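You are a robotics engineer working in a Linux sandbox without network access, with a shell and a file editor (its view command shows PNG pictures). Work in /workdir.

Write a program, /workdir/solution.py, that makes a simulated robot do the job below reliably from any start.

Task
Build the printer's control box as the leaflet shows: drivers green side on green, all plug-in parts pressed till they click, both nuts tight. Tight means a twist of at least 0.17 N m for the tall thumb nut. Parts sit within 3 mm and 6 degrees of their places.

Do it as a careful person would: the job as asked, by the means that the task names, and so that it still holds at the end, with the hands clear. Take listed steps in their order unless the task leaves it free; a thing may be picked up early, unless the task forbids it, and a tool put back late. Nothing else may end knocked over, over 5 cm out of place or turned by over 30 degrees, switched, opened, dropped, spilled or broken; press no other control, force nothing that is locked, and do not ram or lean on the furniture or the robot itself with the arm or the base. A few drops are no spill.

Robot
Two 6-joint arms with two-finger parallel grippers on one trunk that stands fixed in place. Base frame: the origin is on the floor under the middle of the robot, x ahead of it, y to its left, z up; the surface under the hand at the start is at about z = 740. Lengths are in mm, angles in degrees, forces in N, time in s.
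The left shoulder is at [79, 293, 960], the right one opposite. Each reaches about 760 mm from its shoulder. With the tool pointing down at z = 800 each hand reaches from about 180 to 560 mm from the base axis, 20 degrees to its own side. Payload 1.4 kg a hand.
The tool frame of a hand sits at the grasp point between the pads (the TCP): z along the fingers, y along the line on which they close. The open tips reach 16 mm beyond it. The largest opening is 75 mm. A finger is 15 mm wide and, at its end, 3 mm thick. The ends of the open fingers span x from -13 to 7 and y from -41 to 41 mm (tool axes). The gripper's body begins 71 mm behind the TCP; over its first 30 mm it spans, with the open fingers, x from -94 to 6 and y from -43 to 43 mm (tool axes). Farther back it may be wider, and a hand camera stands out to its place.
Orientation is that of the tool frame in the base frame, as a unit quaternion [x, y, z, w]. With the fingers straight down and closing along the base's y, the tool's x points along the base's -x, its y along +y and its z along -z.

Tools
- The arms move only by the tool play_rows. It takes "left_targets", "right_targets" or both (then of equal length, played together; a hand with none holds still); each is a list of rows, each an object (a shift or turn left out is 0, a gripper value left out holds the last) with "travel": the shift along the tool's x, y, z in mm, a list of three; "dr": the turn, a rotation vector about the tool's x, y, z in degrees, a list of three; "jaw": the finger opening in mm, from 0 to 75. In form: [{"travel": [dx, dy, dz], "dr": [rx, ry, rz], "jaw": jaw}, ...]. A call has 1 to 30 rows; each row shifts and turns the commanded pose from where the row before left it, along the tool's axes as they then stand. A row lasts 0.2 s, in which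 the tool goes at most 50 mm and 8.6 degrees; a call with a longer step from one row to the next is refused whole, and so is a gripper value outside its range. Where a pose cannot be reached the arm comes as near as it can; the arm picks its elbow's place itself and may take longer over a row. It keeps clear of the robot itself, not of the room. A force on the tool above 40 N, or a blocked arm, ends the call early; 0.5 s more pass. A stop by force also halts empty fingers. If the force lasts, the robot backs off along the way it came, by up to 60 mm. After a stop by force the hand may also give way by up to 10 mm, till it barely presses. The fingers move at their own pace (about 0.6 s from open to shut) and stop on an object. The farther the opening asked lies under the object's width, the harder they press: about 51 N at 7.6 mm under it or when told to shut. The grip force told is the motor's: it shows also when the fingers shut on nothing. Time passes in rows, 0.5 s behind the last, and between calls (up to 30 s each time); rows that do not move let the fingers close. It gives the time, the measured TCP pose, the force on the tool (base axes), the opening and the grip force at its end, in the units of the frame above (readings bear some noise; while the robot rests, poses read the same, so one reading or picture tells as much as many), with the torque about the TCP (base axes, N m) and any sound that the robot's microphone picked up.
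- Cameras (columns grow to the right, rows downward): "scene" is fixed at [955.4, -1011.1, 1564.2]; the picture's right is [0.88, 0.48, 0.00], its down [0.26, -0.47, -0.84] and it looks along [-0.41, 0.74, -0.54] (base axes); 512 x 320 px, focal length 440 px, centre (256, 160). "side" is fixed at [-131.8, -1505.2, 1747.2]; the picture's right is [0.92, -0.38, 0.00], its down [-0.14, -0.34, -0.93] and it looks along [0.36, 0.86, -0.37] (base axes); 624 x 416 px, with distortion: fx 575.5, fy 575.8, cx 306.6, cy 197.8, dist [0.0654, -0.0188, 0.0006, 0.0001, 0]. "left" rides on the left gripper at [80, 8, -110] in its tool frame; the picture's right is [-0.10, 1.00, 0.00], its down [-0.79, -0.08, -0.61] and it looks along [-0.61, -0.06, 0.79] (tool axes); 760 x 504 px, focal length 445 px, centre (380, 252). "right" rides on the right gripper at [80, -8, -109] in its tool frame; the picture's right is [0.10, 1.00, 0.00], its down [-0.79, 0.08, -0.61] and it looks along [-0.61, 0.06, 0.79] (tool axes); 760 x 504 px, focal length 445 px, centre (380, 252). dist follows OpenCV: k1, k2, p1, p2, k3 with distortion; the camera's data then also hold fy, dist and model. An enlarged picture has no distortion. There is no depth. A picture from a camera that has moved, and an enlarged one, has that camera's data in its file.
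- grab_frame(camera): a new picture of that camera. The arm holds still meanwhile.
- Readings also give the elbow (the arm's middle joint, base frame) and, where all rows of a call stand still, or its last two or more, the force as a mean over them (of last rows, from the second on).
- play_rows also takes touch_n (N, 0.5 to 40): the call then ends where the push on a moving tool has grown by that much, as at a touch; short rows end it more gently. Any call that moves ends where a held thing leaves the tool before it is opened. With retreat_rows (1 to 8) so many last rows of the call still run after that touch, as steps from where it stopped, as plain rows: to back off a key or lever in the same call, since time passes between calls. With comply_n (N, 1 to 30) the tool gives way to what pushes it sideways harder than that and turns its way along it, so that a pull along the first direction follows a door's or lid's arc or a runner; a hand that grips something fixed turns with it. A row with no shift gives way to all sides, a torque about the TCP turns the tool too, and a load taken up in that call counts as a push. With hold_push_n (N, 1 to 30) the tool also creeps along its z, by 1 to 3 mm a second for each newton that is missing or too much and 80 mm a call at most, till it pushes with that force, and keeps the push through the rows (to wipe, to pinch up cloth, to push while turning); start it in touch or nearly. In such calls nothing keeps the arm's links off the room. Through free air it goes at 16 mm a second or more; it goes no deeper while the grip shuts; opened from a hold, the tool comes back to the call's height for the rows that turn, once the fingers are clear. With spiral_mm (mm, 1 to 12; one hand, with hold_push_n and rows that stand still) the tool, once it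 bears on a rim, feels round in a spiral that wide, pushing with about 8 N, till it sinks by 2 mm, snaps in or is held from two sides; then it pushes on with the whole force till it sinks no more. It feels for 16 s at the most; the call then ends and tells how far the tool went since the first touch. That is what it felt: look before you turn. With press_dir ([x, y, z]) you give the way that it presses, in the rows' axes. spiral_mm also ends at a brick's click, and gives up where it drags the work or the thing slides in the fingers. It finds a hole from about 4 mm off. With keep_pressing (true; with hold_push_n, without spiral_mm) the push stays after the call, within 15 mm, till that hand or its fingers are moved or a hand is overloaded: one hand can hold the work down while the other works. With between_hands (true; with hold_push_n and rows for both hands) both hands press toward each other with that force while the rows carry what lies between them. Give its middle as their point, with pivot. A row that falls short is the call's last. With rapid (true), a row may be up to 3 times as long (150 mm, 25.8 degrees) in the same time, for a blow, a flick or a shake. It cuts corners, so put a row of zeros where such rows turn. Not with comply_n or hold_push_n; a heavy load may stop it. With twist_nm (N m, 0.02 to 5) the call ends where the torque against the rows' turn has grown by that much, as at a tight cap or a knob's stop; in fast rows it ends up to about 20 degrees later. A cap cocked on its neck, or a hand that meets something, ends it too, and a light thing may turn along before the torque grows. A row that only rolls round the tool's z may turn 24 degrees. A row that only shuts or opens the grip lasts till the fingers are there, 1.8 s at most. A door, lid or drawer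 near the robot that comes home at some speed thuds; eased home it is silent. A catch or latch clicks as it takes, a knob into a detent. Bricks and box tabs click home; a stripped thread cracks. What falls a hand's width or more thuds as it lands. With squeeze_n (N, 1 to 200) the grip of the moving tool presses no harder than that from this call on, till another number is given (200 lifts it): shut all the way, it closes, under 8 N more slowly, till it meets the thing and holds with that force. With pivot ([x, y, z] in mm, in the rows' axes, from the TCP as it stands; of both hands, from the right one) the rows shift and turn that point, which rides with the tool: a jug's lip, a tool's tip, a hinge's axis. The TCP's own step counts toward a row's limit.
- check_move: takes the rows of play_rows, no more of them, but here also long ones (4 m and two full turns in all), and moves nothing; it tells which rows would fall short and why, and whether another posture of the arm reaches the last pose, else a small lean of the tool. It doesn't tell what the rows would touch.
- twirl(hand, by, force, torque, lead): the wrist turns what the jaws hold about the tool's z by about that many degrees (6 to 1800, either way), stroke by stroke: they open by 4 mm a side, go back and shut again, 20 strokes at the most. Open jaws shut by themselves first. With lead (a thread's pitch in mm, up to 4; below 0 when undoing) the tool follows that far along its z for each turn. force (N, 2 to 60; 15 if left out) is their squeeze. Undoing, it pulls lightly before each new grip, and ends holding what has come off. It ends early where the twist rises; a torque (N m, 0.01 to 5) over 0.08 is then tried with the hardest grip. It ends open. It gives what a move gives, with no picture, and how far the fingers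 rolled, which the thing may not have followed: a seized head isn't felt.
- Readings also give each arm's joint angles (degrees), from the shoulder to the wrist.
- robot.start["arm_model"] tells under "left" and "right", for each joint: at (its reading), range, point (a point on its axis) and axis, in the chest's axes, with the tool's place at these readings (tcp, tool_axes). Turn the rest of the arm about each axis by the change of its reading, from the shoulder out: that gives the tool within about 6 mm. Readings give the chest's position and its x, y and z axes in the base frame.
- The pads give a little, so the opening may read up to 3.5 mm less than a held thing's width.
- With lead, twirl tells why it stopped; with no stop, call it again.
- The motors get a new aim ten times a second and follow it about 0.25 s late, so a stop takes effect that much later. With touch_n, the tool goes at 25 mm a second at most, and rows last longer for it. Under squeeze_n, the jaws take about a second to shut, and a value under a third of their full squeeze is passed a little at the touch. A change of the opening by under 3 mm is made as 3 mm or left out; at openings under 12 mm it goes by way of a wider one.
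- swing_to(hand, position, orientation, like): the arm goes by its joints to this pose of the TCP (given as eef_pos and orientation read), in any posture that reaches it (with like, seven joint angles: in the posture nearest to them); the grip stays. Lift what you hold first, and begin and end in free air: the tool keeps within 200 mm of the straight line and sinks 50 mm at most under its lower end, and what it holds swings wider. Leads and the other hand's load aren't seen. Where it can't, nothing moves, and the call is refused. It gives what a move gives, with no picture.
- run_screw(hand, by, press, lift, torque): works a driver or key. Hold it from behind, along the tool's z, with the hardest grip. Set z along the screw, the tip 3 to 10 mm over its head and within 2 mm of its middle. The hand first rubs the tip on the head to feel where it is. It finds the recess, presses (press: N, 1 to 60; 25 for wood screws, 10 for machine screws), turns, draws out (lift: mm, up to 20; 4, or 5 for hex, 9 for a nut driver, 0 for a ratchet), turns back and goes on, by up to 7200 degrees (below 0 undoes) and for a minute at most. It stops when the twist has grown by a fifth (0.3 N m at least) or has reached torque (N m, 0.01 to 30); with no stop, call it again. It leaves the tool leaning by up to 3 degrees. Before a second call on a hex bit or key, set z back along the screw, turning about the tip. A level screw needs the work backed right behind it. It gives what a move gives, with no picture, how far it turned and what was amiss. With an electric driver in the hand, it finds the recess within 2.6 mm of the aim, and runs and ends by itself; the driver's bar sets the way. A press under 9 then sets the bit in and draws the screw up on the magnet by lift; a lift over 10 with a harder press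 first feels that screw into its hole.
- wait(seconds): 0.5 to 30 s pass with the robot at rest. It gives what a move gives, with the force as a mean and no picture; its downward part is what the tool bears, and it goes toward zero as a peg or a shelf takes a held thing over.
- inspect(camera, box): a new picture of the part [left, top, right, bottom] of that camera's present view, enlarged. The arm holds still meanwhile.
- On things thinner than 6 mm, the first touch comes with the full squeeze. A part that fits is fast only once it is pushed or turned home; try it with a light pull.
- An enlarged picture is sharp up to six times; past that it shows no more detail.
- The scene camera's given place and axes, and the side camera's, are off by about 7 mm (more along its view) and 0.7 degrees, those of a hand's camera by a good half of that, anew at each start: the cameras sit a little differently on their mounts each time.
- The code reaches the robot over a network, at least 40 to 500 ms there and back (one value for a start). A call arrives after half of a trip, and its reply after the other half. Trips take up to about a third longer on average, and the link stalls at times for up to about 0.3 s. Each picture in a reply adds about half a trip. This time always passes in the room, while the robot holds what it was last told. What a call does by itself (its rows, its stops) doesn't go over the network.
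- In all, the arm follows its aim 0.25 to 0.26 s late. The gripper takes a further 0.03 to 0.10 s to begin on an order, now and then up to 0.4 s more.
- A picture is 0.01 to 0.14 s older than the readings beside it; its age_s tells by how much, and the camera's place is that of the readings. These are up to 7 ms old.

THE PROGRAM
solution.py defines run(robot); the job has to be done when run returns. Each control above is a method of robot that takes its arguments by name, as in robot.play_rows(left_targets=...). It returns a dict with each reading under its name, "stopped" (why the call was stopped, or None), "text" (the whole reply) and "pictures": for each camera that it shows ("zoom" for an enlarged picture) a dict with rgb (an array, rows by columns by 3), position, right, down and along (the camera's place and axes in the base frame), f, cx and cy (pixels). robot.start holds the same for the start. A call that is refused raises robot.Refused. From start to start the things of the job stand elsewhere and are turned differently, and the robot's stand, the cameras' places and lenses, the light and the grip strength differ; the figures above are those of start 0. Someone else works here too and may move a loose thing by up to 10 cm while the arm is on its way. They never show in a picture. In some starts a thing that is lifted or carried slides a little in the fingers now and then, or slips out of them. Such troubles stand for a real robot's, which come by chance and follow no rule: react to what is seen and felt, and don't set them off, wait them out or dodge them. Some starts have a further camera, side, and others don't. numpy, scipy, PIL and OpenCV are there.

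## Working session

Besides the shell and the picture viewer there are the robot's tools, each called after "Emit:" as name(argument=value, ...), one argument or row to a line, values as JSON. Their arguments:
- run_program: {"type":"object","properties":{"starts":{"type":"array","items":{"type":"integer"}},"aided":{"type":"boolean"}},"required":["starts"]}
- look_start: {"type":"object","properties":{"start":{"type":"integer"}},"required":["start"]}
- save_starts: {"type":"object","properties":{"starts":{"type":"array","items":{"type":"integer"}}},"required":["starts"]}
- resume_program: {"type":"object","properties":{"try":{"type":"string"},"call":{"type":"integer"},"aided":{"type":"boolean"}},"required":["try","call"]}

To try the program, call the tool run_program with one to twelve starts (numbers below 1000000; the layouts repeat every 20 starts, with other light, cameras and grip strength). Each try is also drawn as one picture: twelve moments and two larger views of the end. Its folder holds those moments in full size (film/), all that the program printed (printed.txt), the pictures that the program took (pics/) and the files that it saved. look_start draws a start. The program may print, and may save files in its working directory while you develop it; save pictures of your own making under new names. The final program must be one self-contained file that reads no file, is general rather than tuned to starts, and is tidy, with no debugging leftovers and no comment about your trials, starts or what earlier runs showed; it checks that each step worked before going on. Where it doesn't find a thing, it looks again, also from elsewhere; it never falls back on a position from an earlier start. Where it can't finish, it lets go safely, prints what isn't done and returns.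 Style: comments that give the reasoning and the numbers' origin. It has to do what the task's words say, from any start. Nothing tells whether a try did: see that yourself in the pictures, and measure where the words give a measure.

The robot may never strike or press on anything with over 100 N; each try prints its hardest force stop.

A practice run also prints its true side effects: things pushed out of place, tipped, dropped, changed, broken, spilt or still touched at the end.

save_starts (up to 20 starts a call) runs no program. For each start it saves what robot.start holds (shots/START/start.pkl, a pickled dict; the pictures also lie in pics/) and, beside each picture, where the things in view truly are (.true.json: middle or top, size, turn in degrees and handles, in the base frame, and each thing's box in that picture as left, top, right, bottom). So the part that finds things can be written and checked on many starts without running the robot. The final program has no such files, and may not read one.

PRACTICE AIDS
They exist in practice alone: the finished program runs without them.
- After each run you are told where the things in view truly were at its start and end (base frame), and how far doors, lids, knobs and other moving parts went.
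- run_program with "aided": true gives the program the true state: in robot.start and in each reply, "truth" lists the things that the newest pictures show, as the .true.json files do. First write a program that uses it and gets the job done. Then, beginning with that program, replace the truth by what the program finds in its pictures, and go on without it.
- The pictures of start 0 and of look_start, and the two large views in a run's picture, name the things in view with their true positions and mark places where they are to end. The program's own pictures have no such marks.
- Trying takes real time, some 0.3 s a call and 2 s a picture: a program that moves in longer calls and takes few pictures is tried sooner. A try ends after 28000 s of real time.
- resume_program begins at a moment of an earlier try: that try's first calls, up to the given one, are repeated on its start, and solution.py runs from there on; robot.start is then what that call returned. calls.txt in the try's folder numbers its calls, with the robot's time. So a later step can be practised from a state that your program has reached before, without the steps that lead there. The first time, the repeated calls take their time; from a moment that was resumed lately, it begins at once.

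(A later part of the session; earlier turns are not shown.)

```bash
cd /workdir && wc src/*.py && cat src/50_parts.py
```

```text
    89    255   2097 src/10_geometry.py
   147   1174   7992 src/20_arm.py
   109    697   5618 src/30_shape.py
   342   2504  18884 src/40_vision.py
   237   2090  13583 src/50_parts.py
   303   1696  14449 src/60_hand.py
   198   1478  11595 src/70_search.py
   243   1911  13843 src/80_plan.py
   321   1928  14494 src/85_skills.py
   264   1375  12614 src/90_job.py
  2253  15108 115169 total


# ---------------------------------------------------------------------------
# The gripper and the parts. Sizes that the task doesn't give are measured in enlarged pictures.
# ---------------------------------------------------------------------------

TIP = 16
# A finger's cross sections: z, least x, and the inner and outer y beyond half the opening.
SECTIONS = [(TIP, -4.8, -0.2, 1.9), (14.8, -6.3, -0.2, 2.4), (7, -13.1, 0, 3.8), (-10, -28, 0.5, 6.8),
            (-34.5, -51, 2.4, 17.2), (-58, -94, 5.6, 27.4), (-71, -94, 5.6, 27.4)]


def finger_solids(opening, play=0):
    """Both fingers in the tool's frame; with play, all that they sweep in opening by that much a side."""
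    rings = [[[x, opening / 2 + y, z] for x in (least, 5.8 if z == TIP else 6.84 + z / 97) for y in (inner, outer + play)]
             for z, least, inner, outer in SECTIONS]
    return [(BLACK, np.vstack(rings[a:b]) * [1, side, 1])
            for side in (1, -1) for a, b in ((0, 3), (2, 4), (3, 5), (4, 7))]


@functools.lru_cache(None)
def fingers(opening):
    """The fingers and their rail, as the cameras see them."""
    return Shape(finger_solids(opening) + [box(BLACK, (-94, 16), 150, (-100, -64))], step=2)


@functools.lru_cache(None)
def gripper(opening, play=0):
    """Fingers, body, wrist and camera, for clearances. Its skin is a cloud of points, each with the
    slack that it needs: an error of aim grows with the distance from the fingertips."""
    solids = finger_solids(opening, play) + [box(BLACK, (-94, 6), 86, (-170, -71)),
                                             box(BLACK, (6, 64), 30, (-135, -100)),
                                             box(BLACK, (62, 98), 46, (-128, -92))]
    shape = Shape(solids, step=50)
    skin = [(a + b) / 2 for _, corners in solids for a, b in itertools.combinations_with_replacement(corners, 2)]
    skin = np.array(skin)
    away = norm(skin - TIP * Z, axis=1) - opening / 2
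    keep = np.unique((skin / (1.5 + 0.15 * away[:, None])).round() * 1000 + (away[:, None] // 12), axis=0,
                     return_index=True)[1]
    shape.skin, shape.slack = skin[keep], 0.08 * np.maximum(away[keep] - 10, 0)
    return shape


STAND = Shape([box(BLACK, (-100, PLATE[0]), 860, PLATE[1:])], step=500)


class Grasp:
    """The tool's pose in a part's frame, the part's width there, and how far the fingertips overlap it."""

    def __init__(self, T, width, depth=4, cost=0):
        self.T, self.width, self.depth, self.cost = T, width, depth, cost

    def at(self, T):
        """The same grip, with the tool at another pose."""
        return Grasp(T, self.width, cost=self.cost)

    def likeness(self, other):
        """From 0 to 1: how far the fingers come to the same spots, and from the same side."""
        near = norm(carry(self.T, 12 * Z) - carry(other.T, 12 * Z)) < 4
        return (abs(self.T[:3, 1] @ other.T[:3, 1]) > 0.8) * (near + np.exp(-(gap(self.T, other.T)[1] / 25) ** 2)) / 2


class Kind:
    """What is known of one kind of part. In its own frame it stands as it does when built in.

    colours, area  tell its spot in a picture (mm2).
    grips          are (closing axis, width, point between the pads, how far the tips pass it, cost).
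    foot, entry    a corner of what has to find its holes, and how high the part rests if that misses.
    caught         is how far it has sunk from there once it has surely found them.
    twins, mimics  are turns that change nothing, and turns that change little.
    handed         it would go in either way round, but only one is right.
    bulk           is a coarse shape for clearances.
    lean           is how far (degrees) the tool may lean in setting the part in its place.
    phases         are the turns about its axis in which a lobed, otherwise round part may show.
    least          is the edge quality that a true fit has at the least; more edges, more chance hits.
    """

    def __init__(self, name, solids, colours, area, grips, foot=(0, 0, 0), entry=0, caught=2.7, twins=(), mimics=(),
                 handed=False, bulk=None, lean=33, phases=(0,), least=0.25, **drawing):
        self.name, self.colours, self.area, self.grips = name, colours, area, grips
        self.feet, self.entry = np.array([[x, y, 1] for x in (-1, 1) for y in (-1, 1)]) * foot, entry
        self.twins, self.mimics, self.handed = [np.eye(4), *twins], mimics, handed
        self.caught, self.lean, self.least = caught, lean, least
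        self.looks = [Shape([(colour, carry(spin(degrees * Z), corners)) for colour, corners in solids], **drawing)
                      for degrees in phases]
        self.shape = self.looks[0]
        self.bulk = Shape(bulk or solids, step=3)
        self.templates = Templates(self.shape)
        self.small = bool(self.shape.radius < LARGE)

    def accepts(self, found):
        """Deep shade and glare spoil the colours, so good edges make up for some of those."""
        more = found.quality - self.least
        return more > 0 and found.agreement > 0.48 - min(2 * more, 0.25) and found.count > 20

    def overlap(self, T, width, within):
        """How far the fingertips, with the tool at T, have passed what the part has at both pads,
        which are that wide apart. It is 0 if a pad has nothing within so many millimetres."""
        x, y, z = carry(inv(T), self.bulk.points).T
        pads = [(x < 7.5) & (x > z - 21.5) & (np.abs(side * y - width / 2) < within) for side in (1, -1)]
        return TIP - max(z[pad].min(initial=TIP) for pad in pads)

    def pinched(self, grasp):
        """The grasp as the shut pads leave it: they centre the part and line it up."""
        T = grasp.T @ shift(12 * Z)
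        axis = max((*np.eye(3), *-np.eye(3)), key=lambda axis: axis @ T[:3, 1])
        point = next(point for _, width, point, _, _ in self.grips if width == grasp.width)
        T = pose(align(T[:3, 1], axis) @ T[:3, :3], T[:3, 3] + axis * ((point - T[:3, 3]) @ axis))
        return grasp.at(T @ shift(-12 * Z))

    def grasps(self):
        """Each grip from all sides, 15 degrees apart, where the fingers touch nothing else of the part."""
        found = []
        for (axis, width, point, depth, cost), side, degrees in itertools.product(self.grips, (1, -1), range(0, 360, 15)):
            along = turn(axis * degrees) @ np.roll(axis, 1)
            T = pose(np.c_[np.cross(side * axis, along), side * axis, along], point) @ shift([-1, 0, depth - TIP])
            hand = gripper(width + 1)
            if min(self.bulk.clearance(carry(T, hand.skin + Z)).min(),
                   hand.clearance(carry(inv(T), self.bulk.points) - Z).min()) > 0:
                found.append(Grasp(T, width, depth, cost))
        return found


def flip(axis, height=0):
    """Half a turn about an axis through (0, 0, height)."""
    return shift(height * Z) @ spin(180 * axis) @ shift(-height * Z)


ROWS = ((-6.35, GREEN), (6.35, BLACK))
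BAYS = (-42, -14, 14, 42)
HOLES = list(itertools.product((-59, 59), (-35, 35)))
STUDS = (-86, 86)
# A grip of this cost or more shows the part too poorly for setting it in.
IN_PASSING = 14

# The small parts have their origin where they meet their socket's top.
DRIVER = Kind(
    'motor driver',
    [box(PURPLE, 15.45, 20.3, (2.46, 4.08)), box(BLUE, 12.95, 13.87, (4.1, 6.1))]
    + [box(BLUE, around(2.99 * k, 1), 13.87, (6.1, 16.9)) for k in range(-2, 3)]
    + [box(colour, around(x, 2.75), 20.3, z) for x, colour in ROWS for z in ((0, 2.46), (4.08, 4.64))]
    + [box(GOLD, around(x, 0.73), around(2.54 * (k - 3.5), 0.73), (-6.05, 0)) for x, _ in ROWS for k in range(8)],
    (BLUE, PURPLE), (40, 2000),
    [(X, 12.95, (0, 0, 12), 4, 0), (Y, 13.87, (0, 0, 12), 4, 0), (X, 15.45, (0, 0, 0), 4.5, 0), (Y, 20.3, (0, 0, 0), 4.5, 0)],
    foot=(6.35, 8.9, -6.05), entry=6.05, mimics=[flip(Z)], handed=True,
    bulk=[box(BLUE, 12.95, 13.87, (4.1, 16.9)), box(PURPLE, 15.45, 20.3, (0, 4.6)), box(GOLD, 13.4, 18.5, (-6.05, 0))])

TERMINAL = Kind(
    'terminal block',
    [box(ORANGE, 21.8, 11.1, (0, 14.05), 0.65),
     (ORANGE, np.vstack([box(0, 20.35, 7.1, (-6.55, 0))[1], box(0, 19.3, 6.05, (-7.55, 0))[1][::2]]))]
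    + [box(GREY, around(5.08 * (k - 1.5), 3.44), around(y, 0.2), around(5.53, 5.2)) for k in range(4) for y in (-5.55, 5.55)]
    + [rod(GREY, 5.08 * (k - 1.5), 0, (3.4, 13.95), (3.4, 14.15), sides=12) for k in range(4)],
    (ORANGE,), (60, 1200),
    # Held by its long faces it shows end-on to the camera, which then can't tell well how it leans.
    [(X, 21.8, (0, 0, 9.5), 4, 0), (Y, 11.1, (0, 0, 9.5), 4, 3), (X, 21.8, (0, 0, 0), 4, 0), (Y, 11.1, (0, 0, 0), 4, 4)],
    foot=(9.7, 3, -7.55), entry=7.55, twins=[flip(Z)], mimics=[flip(X, 3.25)],
    bulk=[box(ORANGE, 21.8, 11.1, (0, 14.05)), box(ORANGE, 20.35, 7.1, (-7.55, 0))])

FUSE = Kind(
    'fuse',
    [box(RED, 19, 5, (0, 12.4), 0.4)] + [box(GREY, around(x, 5.3), 0.7, (-6.55, 0)) for x in (-4.68, 4.68)],
    (RED,), (25, 700),
    [(X, 19, (0, 0, 8), 3, 0), (X, 19, (0, 0, 1), 3, 0), (Y, 5, (0, 0, 8.5), 3.5, IN_PASSING), (Y, 5, (0, 0, 1), 3, IN_PASSING + 1),
     (Z, 18.95, (0, 0, 2.9), 3, IN_PASSING + 10)],
    foot=(7.3, 0, -6.55), entry=6.55, caught=1.3, twins=[flip(Z)], mimics=[flip(X, 6.2)],
    bulk=[box(RED, 19, 5, (0, 12.4)), box(GREY, 14.7, 0.7, (-6.55, 0))], least=0.22, sheen=[(GREY, GREEN)])

# The knob has ten lobes; every other one of them together make a convex solid.
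KNOB = np.array([turn((lobe + a) * Z) @ [11.5 + 0.5 * np.cos(np.radians(10 * a)) - bevel, 0, z]
                 for lobe in range(0, 360, 72) for a in (-9, -4, 4, 9) for bevel, z in ((0.5, 31), (0, 31.5), (0, 41), (1, 42))])
NUT = Kind(
    'thumb nut',
    [rod(GOLD, 0, 0, (13, 0), (14, 0.5), (14, 32), sides=24), (GREY, KNOB), (GREY, KNOB @ turn(36 * Z)),
     rod(BLACK, 0, 0, (7, -0.1), (7, 42.1))],
    (GOLD,), (60, 1000),
    [(axis, width, (0, 0, z), depth, 0) for axis in (X, Y) for width, z, depth in ((14, 7, 5), (14, 21, 5), (24, 36, 6))],
    entry=9, caught=1.3, twins=[spin(degrees * Z) for degrees in range(30, 360, 30)], mimics=[spin(12 * Z), spin(24 * Z)],
    bulk=[rod(GOLD, 0, 0, (14, 0), (14, 31), sides=12), rod(GREY, 0, 0, (24, 31), (24, 42), sides=12)],
    phases=(0, -12, 12), sheen=[(GOLD, OLIVE)])

# The card has its origin on top of its board. A thin plate on each socket draws the socket's mouth.
SOCKETS = ([(colour, bay + x, 22, 4.2, 22, 2.5, 20.5) for bay in BAYS for x, colour in ROWS]
           + [(ORANGE, -38, -22, 24.2, 11.2, 22.2, 9.2), (BLACK, 38, -20, 21.3, 7.9, 16.7, 3.2)])
SOCKET_TOP = 8.5
CARD = Kind(
    'card',
    [box(GREEN, 128, 80, (-1.6, 0))]
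    + [box(colour, around(x, w), around(y, d), (0, SOCKET_TOP - 0.06)) for colour, x, y, w, d, _, _ in SOCKETS]
    + [box(colour, around(x, w), around(y, d), (8.3, SOCKET_TOP)) for colour, x, y, _, _, w, d in SOCKETS]
    + [rod(GREY, bay, 22, (6.1, 4.9), (6.1, 5.2)) for bay in BAYS]
    + [box(BLACK, around(3.14 * k, 1.24), around(-12, 19.7), (0, 15.9)) for k in range(-3, 4)]
    + [rod(GREY, x, y, (4.4, -0.1), (4.4, 0.06), sides=12) for x, y in HOLES],
    (GREEN,), (2500, 20000),
    [(X, 20.1, (0, -12, 9), 4, 0), (Y, 19.7, (0, -12, 9), 4, 3)],
    foot=(59, 35, -1.6), entry=6,
    bulk=[box(GREEN, 128, 80, (-1.6, 0)), box(BLACK, 101, around(22, 22), (0, SOCKET_TOP)),
          box(BLACK, 20.1, around(-12, 19.7), (0, 15.9))]
    + [box(colour, around(x, w), around(y, d), (0, SOCKET_TOP)) for colour, x, y, w, d, _, _ in SOCKETS[-2:]],
    lean=48, least=0.3, step=1.5, sheen=[(GREEN, GLARE)])

HOOD = Kind(
    'hood',
    [box(TEAL, 144, 96, (0, 34), 0.6), box(BLACK, 40, 40, (32, 46), 1.4), rod(GREY, 0, 0, (11.6, 45.9), (11.6, 46.1))]
    + [box(BLACK, around(side * x, 2), 60, (33.9, 34.1)) for side in (-1, 1) for x in range(34, 59, 6)]
    + [rod(TEAL, x, 0, (22, 0), (22, 6), sides=24) for x in STUDS],
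    (TEAL,), (4000, 40000),
    [(axis, 40, (0, 0, z), 3, cost + more) for axis, cost in ((X, 0), (Y, 3)) for z, more in ((39, 0), (41.5, 1))],
    foot=(86, 0, 0), entry=15, caught=7.5, twins=[flip(Z)],
    bulk=[box(TEAL, 144, 96, (0, 34)), box(BLACK, 40, 40, (34, 45.5)), box(TEAL, 194, 22, (0, 6))],
    lean=48, least=0.36, step=2, upright=True, sheen=[(TEAL, GLARE)])

# The case has its origin on the table, and is known by its yellow bar.
RIM = 14
CASE = Kind(
    'case',
    [box(GREY, 144, 96, (2, 6)), box(GOLD, 60, (-57, -48), (2, 12), 0.4)]
    + [box(GREY, 144, (45 * s, 48 * s), (6, RIM)) for s in (-1, 1)]
    + [box(GREY, (69 * s, 72 * s), 90, (6, RIM)) for s in (-1, 1)]
    + [box(GREY, (72 * s, 98 * s), 24, (2, RIM)) for s in (-1, 1)]
    + [rod(UNKNOWN, x, 0, (6, RIM), (6, 28), (4, 29)) for x in STUDS]
    + [rod(GREY, x, y, (8, 6), (8, 12)) for x, y in HOLES]
    + [rod(GOLD, x, y, (3.15, 12), (3.15, 16.5), (1.5, 18), sides=12) for x, y in HOLES],
    (GOLD,), (200, 1500),
    [(Y, 24, (x, 0, 9), 4, 0) for x in (-88, 88)],
    bulk=[box(BLACK, 144, (-57, 48), (0, RIM)), box(BLACK, 196, 24, (0, RIM))]
    + [box(GREY, around(x, 6), 6, (RIM, 29)) for x in STUDS],
    lean=48, least=0.38, step=1.5, upright=True)

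# The leaflet's steps in their order: which part goes on which, and its seat there.
CARD_SEAT, HOOD_SEAT, NUT_SEATS = shift(13.6 * Z), shift(RIM * Z), [shift([x, 0, 6]) for x in STUDS]
STEPS = ([(CARD, CASE, CARD_SEAT)]
         + [(DRIVER, CARD, shift([bay, 22, SOCKET_TOP])) for bay in BAYS]
         + [(TERMINAL, CARD, shift([-38, -22, SOCKET_TOP])), (FUSE, CARD, shift([38, -20, SOCKET_TOP]))]
         + [(HOOD, CASE, HOOD_SEAT)]
         + [(NUT, HOOD, seat) for seat in NUT_SEATS])
```

```bash
cd /workdir && cat src/60_hand.py src/90_job.py
```

```text
# ---------------------------------------------------------------------------
# A hand: its motions and its camera
# ---------------------------------------------------------------------------

class Trouble(Exception):
    """A step has gone wrong; it may be tried again."""


class Part:
    """A thing that has been found, with its pose in the base frame and the grasps that failed on it."""

    def __init__(self, kind, T):
        self.kind, self.T = kind, T
        self.failed, self.lost, self.votes = [], False, 0

    def vote(self, found, view, blockers):
        """Which way round a part is shows only in a few colours, so all its pictures get a say."""
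        if self.kind.handed:
            self.votes += found.agreement - overlay(self.kind.shape, found.T @ flip(Z), view, blockers)[1]
            if self.votes < 0:
                self.votes, found.T = -self.votes, found.T @ flip(Z)

    @property
    def middle(self):
        return carry(self.T, self.kind.shape.middle)

    @property
    def corners(self):
        return carry(self.T, self.kind.bulk.corners)


# The part of the table that the hands can serve, as cells 30 mm apart.
CELLS = np.array(list(itertools.product(range(130, 700, 30), range(-500, 660, 30), [TABLE + 10])), float)


class Bench:
    """The robot's latest readings, and what is known of the table."""

    def __init__(self, robot):
        self.robot, self.readings = robot, dict(robot.start)
        self.parts, self.built, self.heard = [], [], ''
        self.random, self.roughness = np.random.default_rng(0), np.ones(len(CELLS))
        self.hands = [Hand(self, 'left', 1), Hand(self, 'right', -1)]
        self.hands[0].other, self.hands[1].other = self.hands[1], self.hands[0]
        # Corners of the ground that is known to be free of tall things: at first that before the robot.
        self.ground = np.array([[100, -600], [100, 600], [480, 0]], float)

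    def call(self, control, **arguments):
        try:
            reply = getattr(self.robot, control)(**arguments)
        except self.robot.Refused as refusal:
            raise Trouble(f'{control} was refused: {refusal}')
        self.readings.update(reply)
        self.heard += ''.join(line for line in reply['text'].splitlines() if line.startswith('heard'))
        return reply

    def add(self, part):
        self.parts.append(part)
        self.ground = np.vstack([self.ground, part.corners[:, :2]])

    def build_in(self, part, T):
        part.T = T
        self.built.append(part)

    @property
    def top(self):
        """The box is told by its uppermost large part."""
        return [part for part in self.built if not part.kind.small][-1]

    def move(self, part, T):
        """Note a part's new pose; what has been built moves as one."""
        change = T @ inv(part.T)
        for other in self.built if part in self.built else [part]:
            other.T = change @ other.T

    def overstep(self, points):
        """How far points pass into the leaflet, which stands behind all parts and leans back by 20 degrees."""
        return (points[..., 0] - 0.36 * (points[..., 2] - TABLE)).max(-1) - self.ground[:, 0].max() - 20


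# The tool's attitudes from which the camera is tried: any heading, and leaning up to 40 degrees.
ATTITUDES = np.array([turn(yaw * Z) @ turn(pitch * Y) @ turn(lean * X) @ DOWN for yaw in range(0, 360, 20)
                      for pitch in (-40, -20, 0, 20, 40) for lean in (-20, 0, 20)])


class Hand:
    # The lowest point of hand and load travels this far above the table: over the parts and the bin's rim.
    TRAVEL = 95

    def __init__(self, bench, name, side):
        self.bench, self.name, self.arm = bench, name, Arm(side)
        self.load = self.hold = self.other = None
        self.rest = pose(DOWN, [250, 440 * side, 970])
        picture = bench.readings['pictures'][name]
        axes = Rotation.from_matrix(np.c_[picture['right'], picture['down'], picture['along']]).as_matrix()
        self.mount = inv(self.reading) @ pose(axes, picture['position'])
        self.white, self.f, self.size = white_of(picture['rgb']), picture['f'], np.array(picture['rgb'].shape[1::-1])

    def read(self, what):
        return self.bench.readings[f'{self.name}_{what}']

    @property
    def reading(self):
        return pose(Rotation.from_quat(self.read('orientation')).as_matrix(), self.read('eef_pos'))

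    @property
    def q(self):
        """The joints, from the pose: that is told more finely than they are."""
        return self.arm.inverse(self.reading)

    @property
    def T(self):
        return self.arm.true_pose(self.q)

    @property
    def downward(self):
        return (-self.T[2, :3]).tolist()

    @property
    def opening(self):
        return self.read('grip_width')

    @property
    def touching(self):
        """At rest in free air the force reads under 4 N."""
        return norm(self.read('contact_force')) > 6.5

    @property
    def extent(self):
        """The corners of the hand and its load, in the tool's frame."""
        corners = gripper(round(self.opening)).corners
        return np.vstack([corners, carry(inv(self.hold.T), self.load.kind.bulk.corners)]) if self.load else corners

    # --- Motion

    def act(self, control, **arguments):
        """One call to the robot, after which the load must still be between the fingers."""
        before = self.opening
        reply = self.bench.call(control, **arguments)
        if self.load:
            self.bench.move(self.load, self.T @ inv(self.hold.T))
            if self.opening < before - 1.5:
                raise Trouble(f'the {self.load.kind.name} slipped in the {self.name} hand')
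        return reply

    def play(self, rows, **options):
        return self.act('play_rows', **{f'{self.name}_targets': rows}, **options)

    def follow(self, path, pace=35, **options):
        """Move through true poses, at most pace mm a row. A still row at the end lets the soft arm come to rest.

        Tells whether a twist that was asked for has ended the move."""
        rows, here = [], self.reading
        for T in path:
            there = self.arm.forward(self.arm.nearest(T))
            distance, degrees = gap(here, there)
            n = int(max(distance / pace, degrees / 8)) + 1
            poses = [blend(here, there, i / n) for i in range(n + 1)]
            steps = [inv(a) @ b for a, b in zip(poses, poses[1:])]
            rows += [{'travel': step[:3, 3].tolist(), 'dr': turn_of(step).tolist()} for step in steps]
            here = there
        rows.append({})
        for first in range(0, len(rows), 30):
            stopped = self.play(rows[first:first + 30], **options)['stopped']
            if stopped and 'twist_nm' in options and 'torque' in stopped:
                return True
            if stopped:
                raise Trouble(f'the {self.name} hand was stopped: {stopped}')
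        return False

    def settle(self, T, within=0.6, tries=4, pace=20):
        """Go straight to T. The soft joints leave the tool some millimetres off, so ask again for the rest."""
        for _ in range(tries):
            distance, degrees = gap(self.T, T)
            if distance < within and degrees < 1.2 * within or self.touching:
                break
            self.follow([T], pace)

    def kept_out(self, T, extent):
        """T, raised to the travelling height, and moved off the robot's body and the leaflet as far as needed."""
        T = self.arm.cleared(shift(over(TABLE + self.TRAVEL, carry(T, extent)[:, 2].min()) * Z) @ T, 18)
        return shift(-over(self.bench.overstep(carry(T, extent)), 0) * X) @ T

    def travel(self, T):
        """Go anywhere: up, across and down. The TCP goes straight while the wrist turns joint by joint,
        which never runs into a joint's end. If the other hand is in the way, go round."""
        here, extent = self.T, self.extent
        own, other = gripper(round(self.opening)), gripper(round(self.other.opening))
        best = None
        for via in ([], [T @ shift(-90 * Z)], [self.rest, T @ shift(-90 * Z)]):
            ends, path = [self.kept_out(P, extent) for P in (here, *via, T)], []
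            for A, B in zip(ends, ends[1:]):
                a, b = self.arm.nearest(A), self.arm.nearest(B)
                for share in np.linspace(0, 1, int(max(np.abs(b - a).max() / 7, gap(A, B)[0] / 33)) + 2):
                    path.append(self.kept_out(self.arm.placed(a + share * (b - a), blend(A, B, share)[:3, 3]), extent))
            points = carry_each(inv(self.other.T) @ np.array(path), np.vstack([own.skin, extent]))
            clear = other.clearance(points.reshape(-1, 3)).min()
            if best is None or clear > best[0] + 5:
                best = clear, path
            if clear > 25:
                break
        path = best[1]
        self.follow(self.arm.line(here, path[0]) + path[1:] + self.arm.line(path[-1], T))
        if max(gap(self.T, self.arm.true_pose(self.arm.nearest(T)))) > 25:
            self.untangle()
            raise Trouble(f'the {self.name} hand does not follow')

    def untangle(self):
        """Rows can't lead the arm out of a wrong posture. A swing by the joints can, but may sink by 50 mm."""
        if carry(self.T, self.extent)[:, 2].min() > TABLE + 80:
            self.act('swing_to', hand=self.name, position=self.rest[:3, 3].tolist(), orientation=[0, 1, 0, 0],
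                     like=np.insert(self.arm.inverse(self.rest), 2, 0).tolist())

    def withdraw(self):
        """Make room for the other hand. A load stays low over the table, in case it slips out."""
        T = pose(DOWN, [380, 330 * self.arm.side, 880]) if self.load else self.rest
        if gap(self.T, T)[0] > 30:
            self.travel(T)

    def set_jaws(self, opening):
        """Changes under 3 mm aren't made as asked, so they are left out."""
        if abs(opening - self.opening) >= 3:
            self.play([{'jaw': float(min(opening, 75))}])

    def shut(self, squeeze=200):
        self.play([{'jaw': 0}], squeeze_n=squeeze)

    # --- Camera

    @property
    def eye(self):
        return self.T @ self.mount

    def photo(self):
        return View(self.bench.call('grab_frame', camera=self.name)['pictures'][self.name], self.white)

    def zoom(self, points, margin):
        """An enlarged picture of these points (base frame), with a margin in mm."""
        points = carry(inv(self.eye), points)
        size, f = self.size, self.f
        pixels = points[:, :2] / np.maximum(points[:, 2:], 20) * f + size / 2
        low, high = (np.clip(a, 0, size) for a in (pixels.min(0), pixels.max(0)))
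        half = size / 2 * np.clip(((high - low + 2 * margin * f / points[:, 2].mean()) / size).max(), 1 / 6, 1)
        middle = np.clip((low + high) / 2, half, size - half)
        reply = self.bench.call('inspect', camera=self.name, box=np.r_[middle - half, middle + half].tolist())
        return View(reply['pictures']['zoom'], self.white)

    def blockers(self, part=None):
        """What may hide a part from this camera, as (shape, pose in the camera's frame)."""
        back = inv(self.eye)
        found = [(fingers(round(self.opening)), inv(self.mount))] + [(STAND, back)] * bool(self.eye[0, 3] < PLATE[0])
        if part and gap(self.other.T, part.T)[0] < 150:
            tool = part.T @ self.other.hold.T if part is self.other.load else self.other.T
            found.append((fingers(round(self.other.opening)), back @ tool))
        return found + [(other.kind.shape, back @ other.T) for other in self.bench.parts if part and other is not part
                        and norm(other.middle - part.middle) < other.kind.shape.radius + part.kind.shape.radius + 40]

    def locate(self, part, reach, doubt, views):
        """Fit a part near its last pose; reach (mm) and doubt (mm, degrees) say how far off that may be."""
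        T, mm, degrees = inv(self.eye) @ part.T, np.full(3, doubt[0], float), np.full(3, doubt[1], float)
        if part in self.bench.built:
            # The box stays flat on the table, which the calibrated camera sees within 1.5 degrees.
            up = part.T[2, :3]
            T = T @ spin(unit(np.cross(Z, up)) * over(angle(Z, up), 1.5))
            mm[2], degrees[:2] = mm[2] / 2, 1
        elif part is self.load and max(gap(part.kind.pinched(self.hold).T, self.hold.T)) < 3:
            # Between flat pads it can only slide along them and swing about the line on which they close.
            pinched = part.kind.pinched(self.hold).T
            T, across = inv(pinched @ self.mount), np.abs(pinched[:3, 1]) > 0.5
            mm[across], degrees[~across] = 0.3, 0.4
        if part.kind is NUT:
            degrees[2] = max(degrees[2], 5)
        return max((track(shape, T, views, self.blockers(part), reach, (mm, degrees)) for shape in part.kind.looks),
                   key=lambda found: found.score)

    def measure(self, part, reach, doubt, views=None):
        """Correct a part's pose from a picture. Tells whether the part shows there."""
        views = views or [self.zoom(part.corners, reach + 2)]
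        return self.note(part, self.locate(part, reach, doubt, views), views[0], self.blockers(part))

    def note(self, part, found, view, blockers):
        if not part.kind.accepts(found):
            return False
        part.vote(found, view, blockers)
        if part.kind is NUT:
            # Its turn about its own axis is ours to choose: as it was or, lying, with a grip's axis level.
            axes = (self.eye @ found.T)[:3, :3]
            lying = abs(axes[2, 2]) < 0.8 and part not in (self.load, self.other.load)
            found.T = found.T @ spin(heading((Z if lying else part.T[:3, 0]) @ axes) * Z)
        self.bench.move(part, self.eye @ found.T)
        if part is self.load:
            self.hold = self.hold.at(inv(self.mount @ found.T))
        return True

    def viewpoints(self, target, distance, height=TRAVEL, steep=43):
        """The safe poses in which the camera looks steeply at target, 15 degrees above its axis, over the fingers."""
        ray = self.mount[:3, :3] @ unit([0, -0.27, 1])
        turns = ATTITUDES[ATTITUDES[:, 2] @ ray < -np.sin(np.radians(steep))]
        poses = stack(turns, target - turns @ (self.mount[:3, 3] + distance * ray))
        points = carry_each(poses, self.extent)
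        return poses[(self.arm.room(poses) > 6) & (points[..., 2].min(1) > TABLE + height) & (self.bench.overstep(points) < 0)]


# ---------------------------------------------------------------------------
# The job
# ---------------------------------------------------------------------------

WANTED = {CASE: 1, CARD: 1, HOOD: 1, DRIVER: 4, TERMINAL: 1, FUSE: 1, NUT: 2}


class Job:
    TRIES = 24

    def __init__(self, robot):
        self.bench, self.done, self.staged = Bench(robot), 0, None

    def known(self, kind):
        """The parts of a kind that have been found; if none is loose, look for more first."""
        bench = self.bench
        if all(part in bench.built for part in bench.parts if part.kind is kind):
            survey(bench, {kind: sum(part.kind is kind for part in bench.parts) + 1})
        parts = [part for part in bench.parts if part.kind is kind and part not in bench.built]
        if not parts:
            raise Trouble(f'no {kind.name} is to be found')
        return parts

    def built(self, kind):
        return next(part for part in self.bench.built if part.kind is kind)

    def find_again(self, part):
        """Search for a lost part, first near where it was."""
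        bench = self.bench
        if part in bench.built:
            part.lost, part = False, bench.top
            part.lost = True
        count = sum(other.kind is part.kind and not other.lost for other in bench.parts)
        if survey(bench, {part.kind: count + 1}, near=part.middle):
            raise Trouble(f'the {part.kind.name} is not to be found again')
        found = bench.parts.pop()
        twin = min(part.kind.twins, key=lambda twin: gap(found.T @ twin, part.T)[1])
        if max(gap(found.T @ twin, part.T)) > 20:
            part.failed = []
        bench.move(part, found.T @ twin)
        part.lost, part.votes = False, found.votes

    def put_aside(self, hand):
        """Set the load down on the freest and smoothest ground that this hand reaches, and let go."""
        bench, part = self.bench, hand.load
        cells = (CELLS[:, 0] > 360) & (CELLS[:, 0] < max(bench.ground[:, 0].max() - 60, 380)) & (np.abs(CELLS[:, 1]) < 330)
        places = CELLS[cells]
        taken = np.vstack([carry(other.T, other.kind.bulk.points) for other in bench.parts if other is not part])
        free = np.minimum(norm(places[:, None, :2] - taken[:, :2], axis=2).min(1), part.kind.shape.radius + 60)
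        free -= 25 * ramp(bench.roughness[cells], 0.1, 0.3) + bench.random.uniform(0, 4, len(free))
        turns = ATTITUDES[tilt_of(ATTITUDES) < 25]
        poses = stack(np.tile(turns, (len(places), 1, 1)), np.repeat(places + 40 * Z, len(turns), axis=0))
        tipped = tilt_of(poses @ inv(hand.hold.T) @ flip(X)) * (not part.kind.small)
        T = poses[(reach_cost(hand, poses) + tilt_of(poses) / 5 + tipped - np.repeat(free, len(turns))).argmin()]
        hand.other.withdraw()
        hand.travel(shift((TABLE + 35 - carry(T, hand.extent)[:, 2].min()) * Z) @ T)
        push(hand, 3, rows=25)
        part.lost, part.failed = True, []
        release(hand)

    def recover(self):
        """After trouble, make sure of what the hands hold and of where the parts are."""
        for hand in self.bench.hands:
            if hand.load and hand.opening < 0.8:
                hand.load.lost, hand.load = True, None
            if hand.load:
                with contextlib.suppress(Trouble):
                    hand.other.withdraw()
                lift(hand)
                # After much trouble with one hold, it is best to begin afresh.
                with contextlib.suppress(Trouble):
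                    if len(hand.load.failed) < 3:
                        check_load(hand)
                        continue
                self.put_aside(hand)
        for part in [part for part in self.bench.parts if part.lost]:
            if part.lost:
                self.find_again(part)

    def attempt(self, step, *arguments):
        for tries in range(self.TRIES):
            try:
                if tries or any(part.lost for part in self.bench.parts):
                    self.recover()
                return step(*arguments)
            except Trouble as trouble:
                print(f'Trouble: {trouble}')
                L('TROUBLE', trouble)  #D
        raise Trouble(f'gave up after {self.TRIES} tries')

    def stage_case(self):
        """The hands can point straight down only near the robot. Pull the case there by an ear, if need be."""
        bench = self.bench
        bench.built = bench.built or self.known(CASE)
        case, steps = self.built(CASE), STEPS[self.done:]
        loads = [(self.known(kind)[0], seat) for kind, _, seat in steps if not kind.small]
        for moves in range(3):
            options = case_options(bench, case, loads, [seat for kind, _, seat in steps if kind is NUT])
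            move, work, hand, i, goal = min(options, key=lambda option: option[0] * (1 + 2 * moves) + option[1])
            L('stage', options[0][1], move, work, hand and hand.name, goal[:3, 3], heading(goal[:3, 0]))  #D
            if hand is None:
                break
            hand.other.withdraw()
            take(hand, case, CASE.grasps[i].at(pick_options(hand, case)[1][i]))
            start, held = case.T, inv(case.T) @ hand.T
            goal = shift((start - goal)[2, 3] * Z) @ goal
            n = int(max(gap(start, goal)[0] / 12, gap(start, goal)[1] / 4)) + 1
            way = [blend(start, goal, (k + 1) / n) for k in range(n)]
            try:
                hand.follow([T @ held for T in way], pace=20)
                hand.settle(goal @ held, 4, tries=1)
                hand.play([{}] * 5, comply_n=1)
            finally:
                # Whatever lay close to the way may have been pushed along.
                for part in bench.parts:
                    part.lost |= min(CASE.bulk.clearance(carry(inv(T), part.corners)).min() for T in way) < 15
                case.lost = True
                let_go(hand, 50)
            self.recover()
        self.staged = case.T

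    def pick_best(self, kind, base, seat):
        """Pick the part, hand and grasp that lead to the seat most easily."""
        bench, options = self.bench, []
        for part in self.known(kind):
            to_go = costs_to_go(bench, part, base.T @ seat)
            for hand in bench.hands:
                costs, poses = pick_options(hand, part)
                # At worst the part is laid down somewhere handier, and taken anew.
                costs += np.minimum(to_go[hand], 70)
                i = costs.argmin()
                options.append((costs[i], hand, part, kind.grasps[i].at(poses[i])))
        cost, hand, part, grasp = min(options, key=lambda option: option[0])
        if not np.isfinite(cost):
            part.lost = True
            raise Trouble(f'no way shows to take the {kind.name}')
        L('pick', kind.name, '%.1f' % cost, hand.name, part.middle, desc(grasp))  #D
        pick(hand, part, grasp)
        return hand

    def fetch(self, kind, base, seat):
        """Get a part into a hand, held so that it can be set in. Returns the hand, and the seat as the part fits it."""
        bench = self.bench
        hand = next((hand for hand in bench.hands if hand.load), None) or self.pick_best(kind, base, seat)
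        part = hand.load
        for _ in range(5):
            costs, twins = finish_options(hand, part, [hand.hold], base.T @ seat)
            onward = np.full(1, np.inf)
            if kind.small:
                onward = pass_costs(kind, [hand.hold], kind.grasps)[0] + costs_to_go(bench, part, base.T @ seat)[hand.other]
                onward += [10 * sum(map(grasp.likeness, part.failed)) for grasp in kind.grasps]
            L('holding', desc(hand.hold), 'finish %.1f onward %.1f' % (costs[0], onward.min()))  #D
            if costs[0] + 12 * sum(map(hand.hold.likeness, part.failed)) <= min(onward.min(), 45):
                return hand, seat @ twins[0]
            poses, options = meeting_poses(hand), [(np.inf, None, None)]
            for i in np.argsort(onward)[:min(16, np.isfinite(onward).sum())]:
                cost, T = meeting(hand, poses, inv(hand.hold.T) @ kind.grasps[i].T)
                options.append((onward[i] + cost, kind.grasps[i], T))
            cost, grasp, T = min(options, key=lambda option: option[0])
            if grasp is None:
                break
            L('pass %.1f' % cost, desc(grasp), T[:3, 3], T[:3, 2] * 100)  #D
            hand_over(hand, grasp, T)
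            hand = hand.other
        self.put_aside(hand)
        raise Trouble(f'the {kind.name} could not be turned in the hands')

    def set_in(self, kind, base, seat):
        """Fetch a part and set it on its seat. Returns the hand, the part and the seat as the part fits it."""
        hand, seat = self.fetch(kind, base, seat)
        checkpoint(self, 'holding ' + kind.name)  #D
        self.bench.heard = ''
        insert(hand, base, seat)
        checkpoint(self, 'inserted ' + kind.name)  #D
        return hand, hand.load, seat

    def lay(self, kind, base, seat):
        """Card and hood lie loosely on their pins."""
        hand, part, seat = self.set_in(kind, base, seat)
        release(hand)
        if not sits(hand, part, base, seat):
            part.lost = True
            raise Trouble(f'the {kind.name} does not sit in its place')
        self.bench.build_in(part, base.T @ seat)

    def plug(self, kind, base, seat):
        """The small parts click. Where a jolt or the picture leaves a doubt, press once more from above."""
        hand, part, seat = self.set_in(kind, base, seat)
        press_home(hand)
        sure = release(hand) & sits(hand, part, base, seat)
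        self.bench.build_in(part, base.T @ seat)
        if not sure:
            with contextlib.suppress(Trouble):
                bear_on(hand, pose(hand.T, carry(part.T, kind.bulk.corners[:, 2].max() * Z)) @ shift(-TIP * Z), 28)
            with contextlib.suppress(Trouble):
                lift(hand)

    def fasten(self, kind, hood, seat):
        """Start a nut, unless that has been done. Then one hand turns it, and the other keeps the box from spinning along."""
        bench = self.bench
        if bench.built[-1].kind is not kind or gap(bench.built[-1].T, hood.T @ seat)[0] > 20:
            hand, nut, _ = self.set_in(kind, hood, seat)
            wind(hand, nut.T, FIRST_TURN, hold_push_n=3, press_dir=hand.downward)
            release(hand)
            bench.build_in(nut, hood.T @ seat @ shift(6 * Z))
            checkpoint(self, 'started')  #D
        nut, (cost, hand, grasp, stroke, holder) = bench.built[-1], fastening_plan(bench, hood.T, seat)
        if not np.isfinite(cost):
            self.stage_case()
            raise Trouble('the hands do not reach the nut')
        L('tighten', cost, hand.name, stroke, tilt_of(grasp), holder[:3, 3], holder[:3, 2] * 100)  #D
        hand.withdraw()
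        try:
            bear_on(hand.other, holder, 20, keep_pressing=True)
            screw_down(hand, nut, hood, seat, grasp, stroke)
            nut.T = hood.T @ seat
        except Trouble:
            hood.lost = True
            raise
        finally:
            for each in (hand, hand.other):
                with contextlib.suppress(Trouble):
                    lift(each)
                    each.withdraw()

    def install(self, kind, base_kind, seat):
        """One step of the leaflet. Should the box have been moved, it may first have to be pulled back."""
        if not any(hand.load for hand in self.bench.hands) and max(gap(self.staged, self.built(CASE).T)) > 30:
            self.stage_case()
        (self.fasten if kind is NUT else self.plug if kind.small else self.lay)(kind, self.built(base_kind), seat)

    def prepare(self):
        self.attempt(calibrate_on_card, self.bench)
        self.attempt(survey, self.bench, WANTED)
        checkpoint(self, 'surveyed')  #D
        self.attempt(self.stage_case)
        checkpoint(self, 'staged')  #D

    def build(self):
        for step in STEPS[self.done:]:
            self.attempt(self.install, *step)
            self.done += 1
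            checkpoint(self, 'done %d' % self.done)  #D

    def clear_hands(self):
        for hand in self.bench.hands:
            with contextlib.suppress(Trouble):
                if hand.load:
                    self.put_aside(hand)
                hand.withdraw()


def run(robot):
    job = Job(robot)
    try:
        job.prepare()
        job.build()
        print('The control box is built.')
    except Trouble as trouble:
        print(f'Stopped: {trouble}. Not done: {", ".join(kind.name for kind, _, _ in STEPS[job.done:])}.')
    finally:
        job.clear_hands()
```

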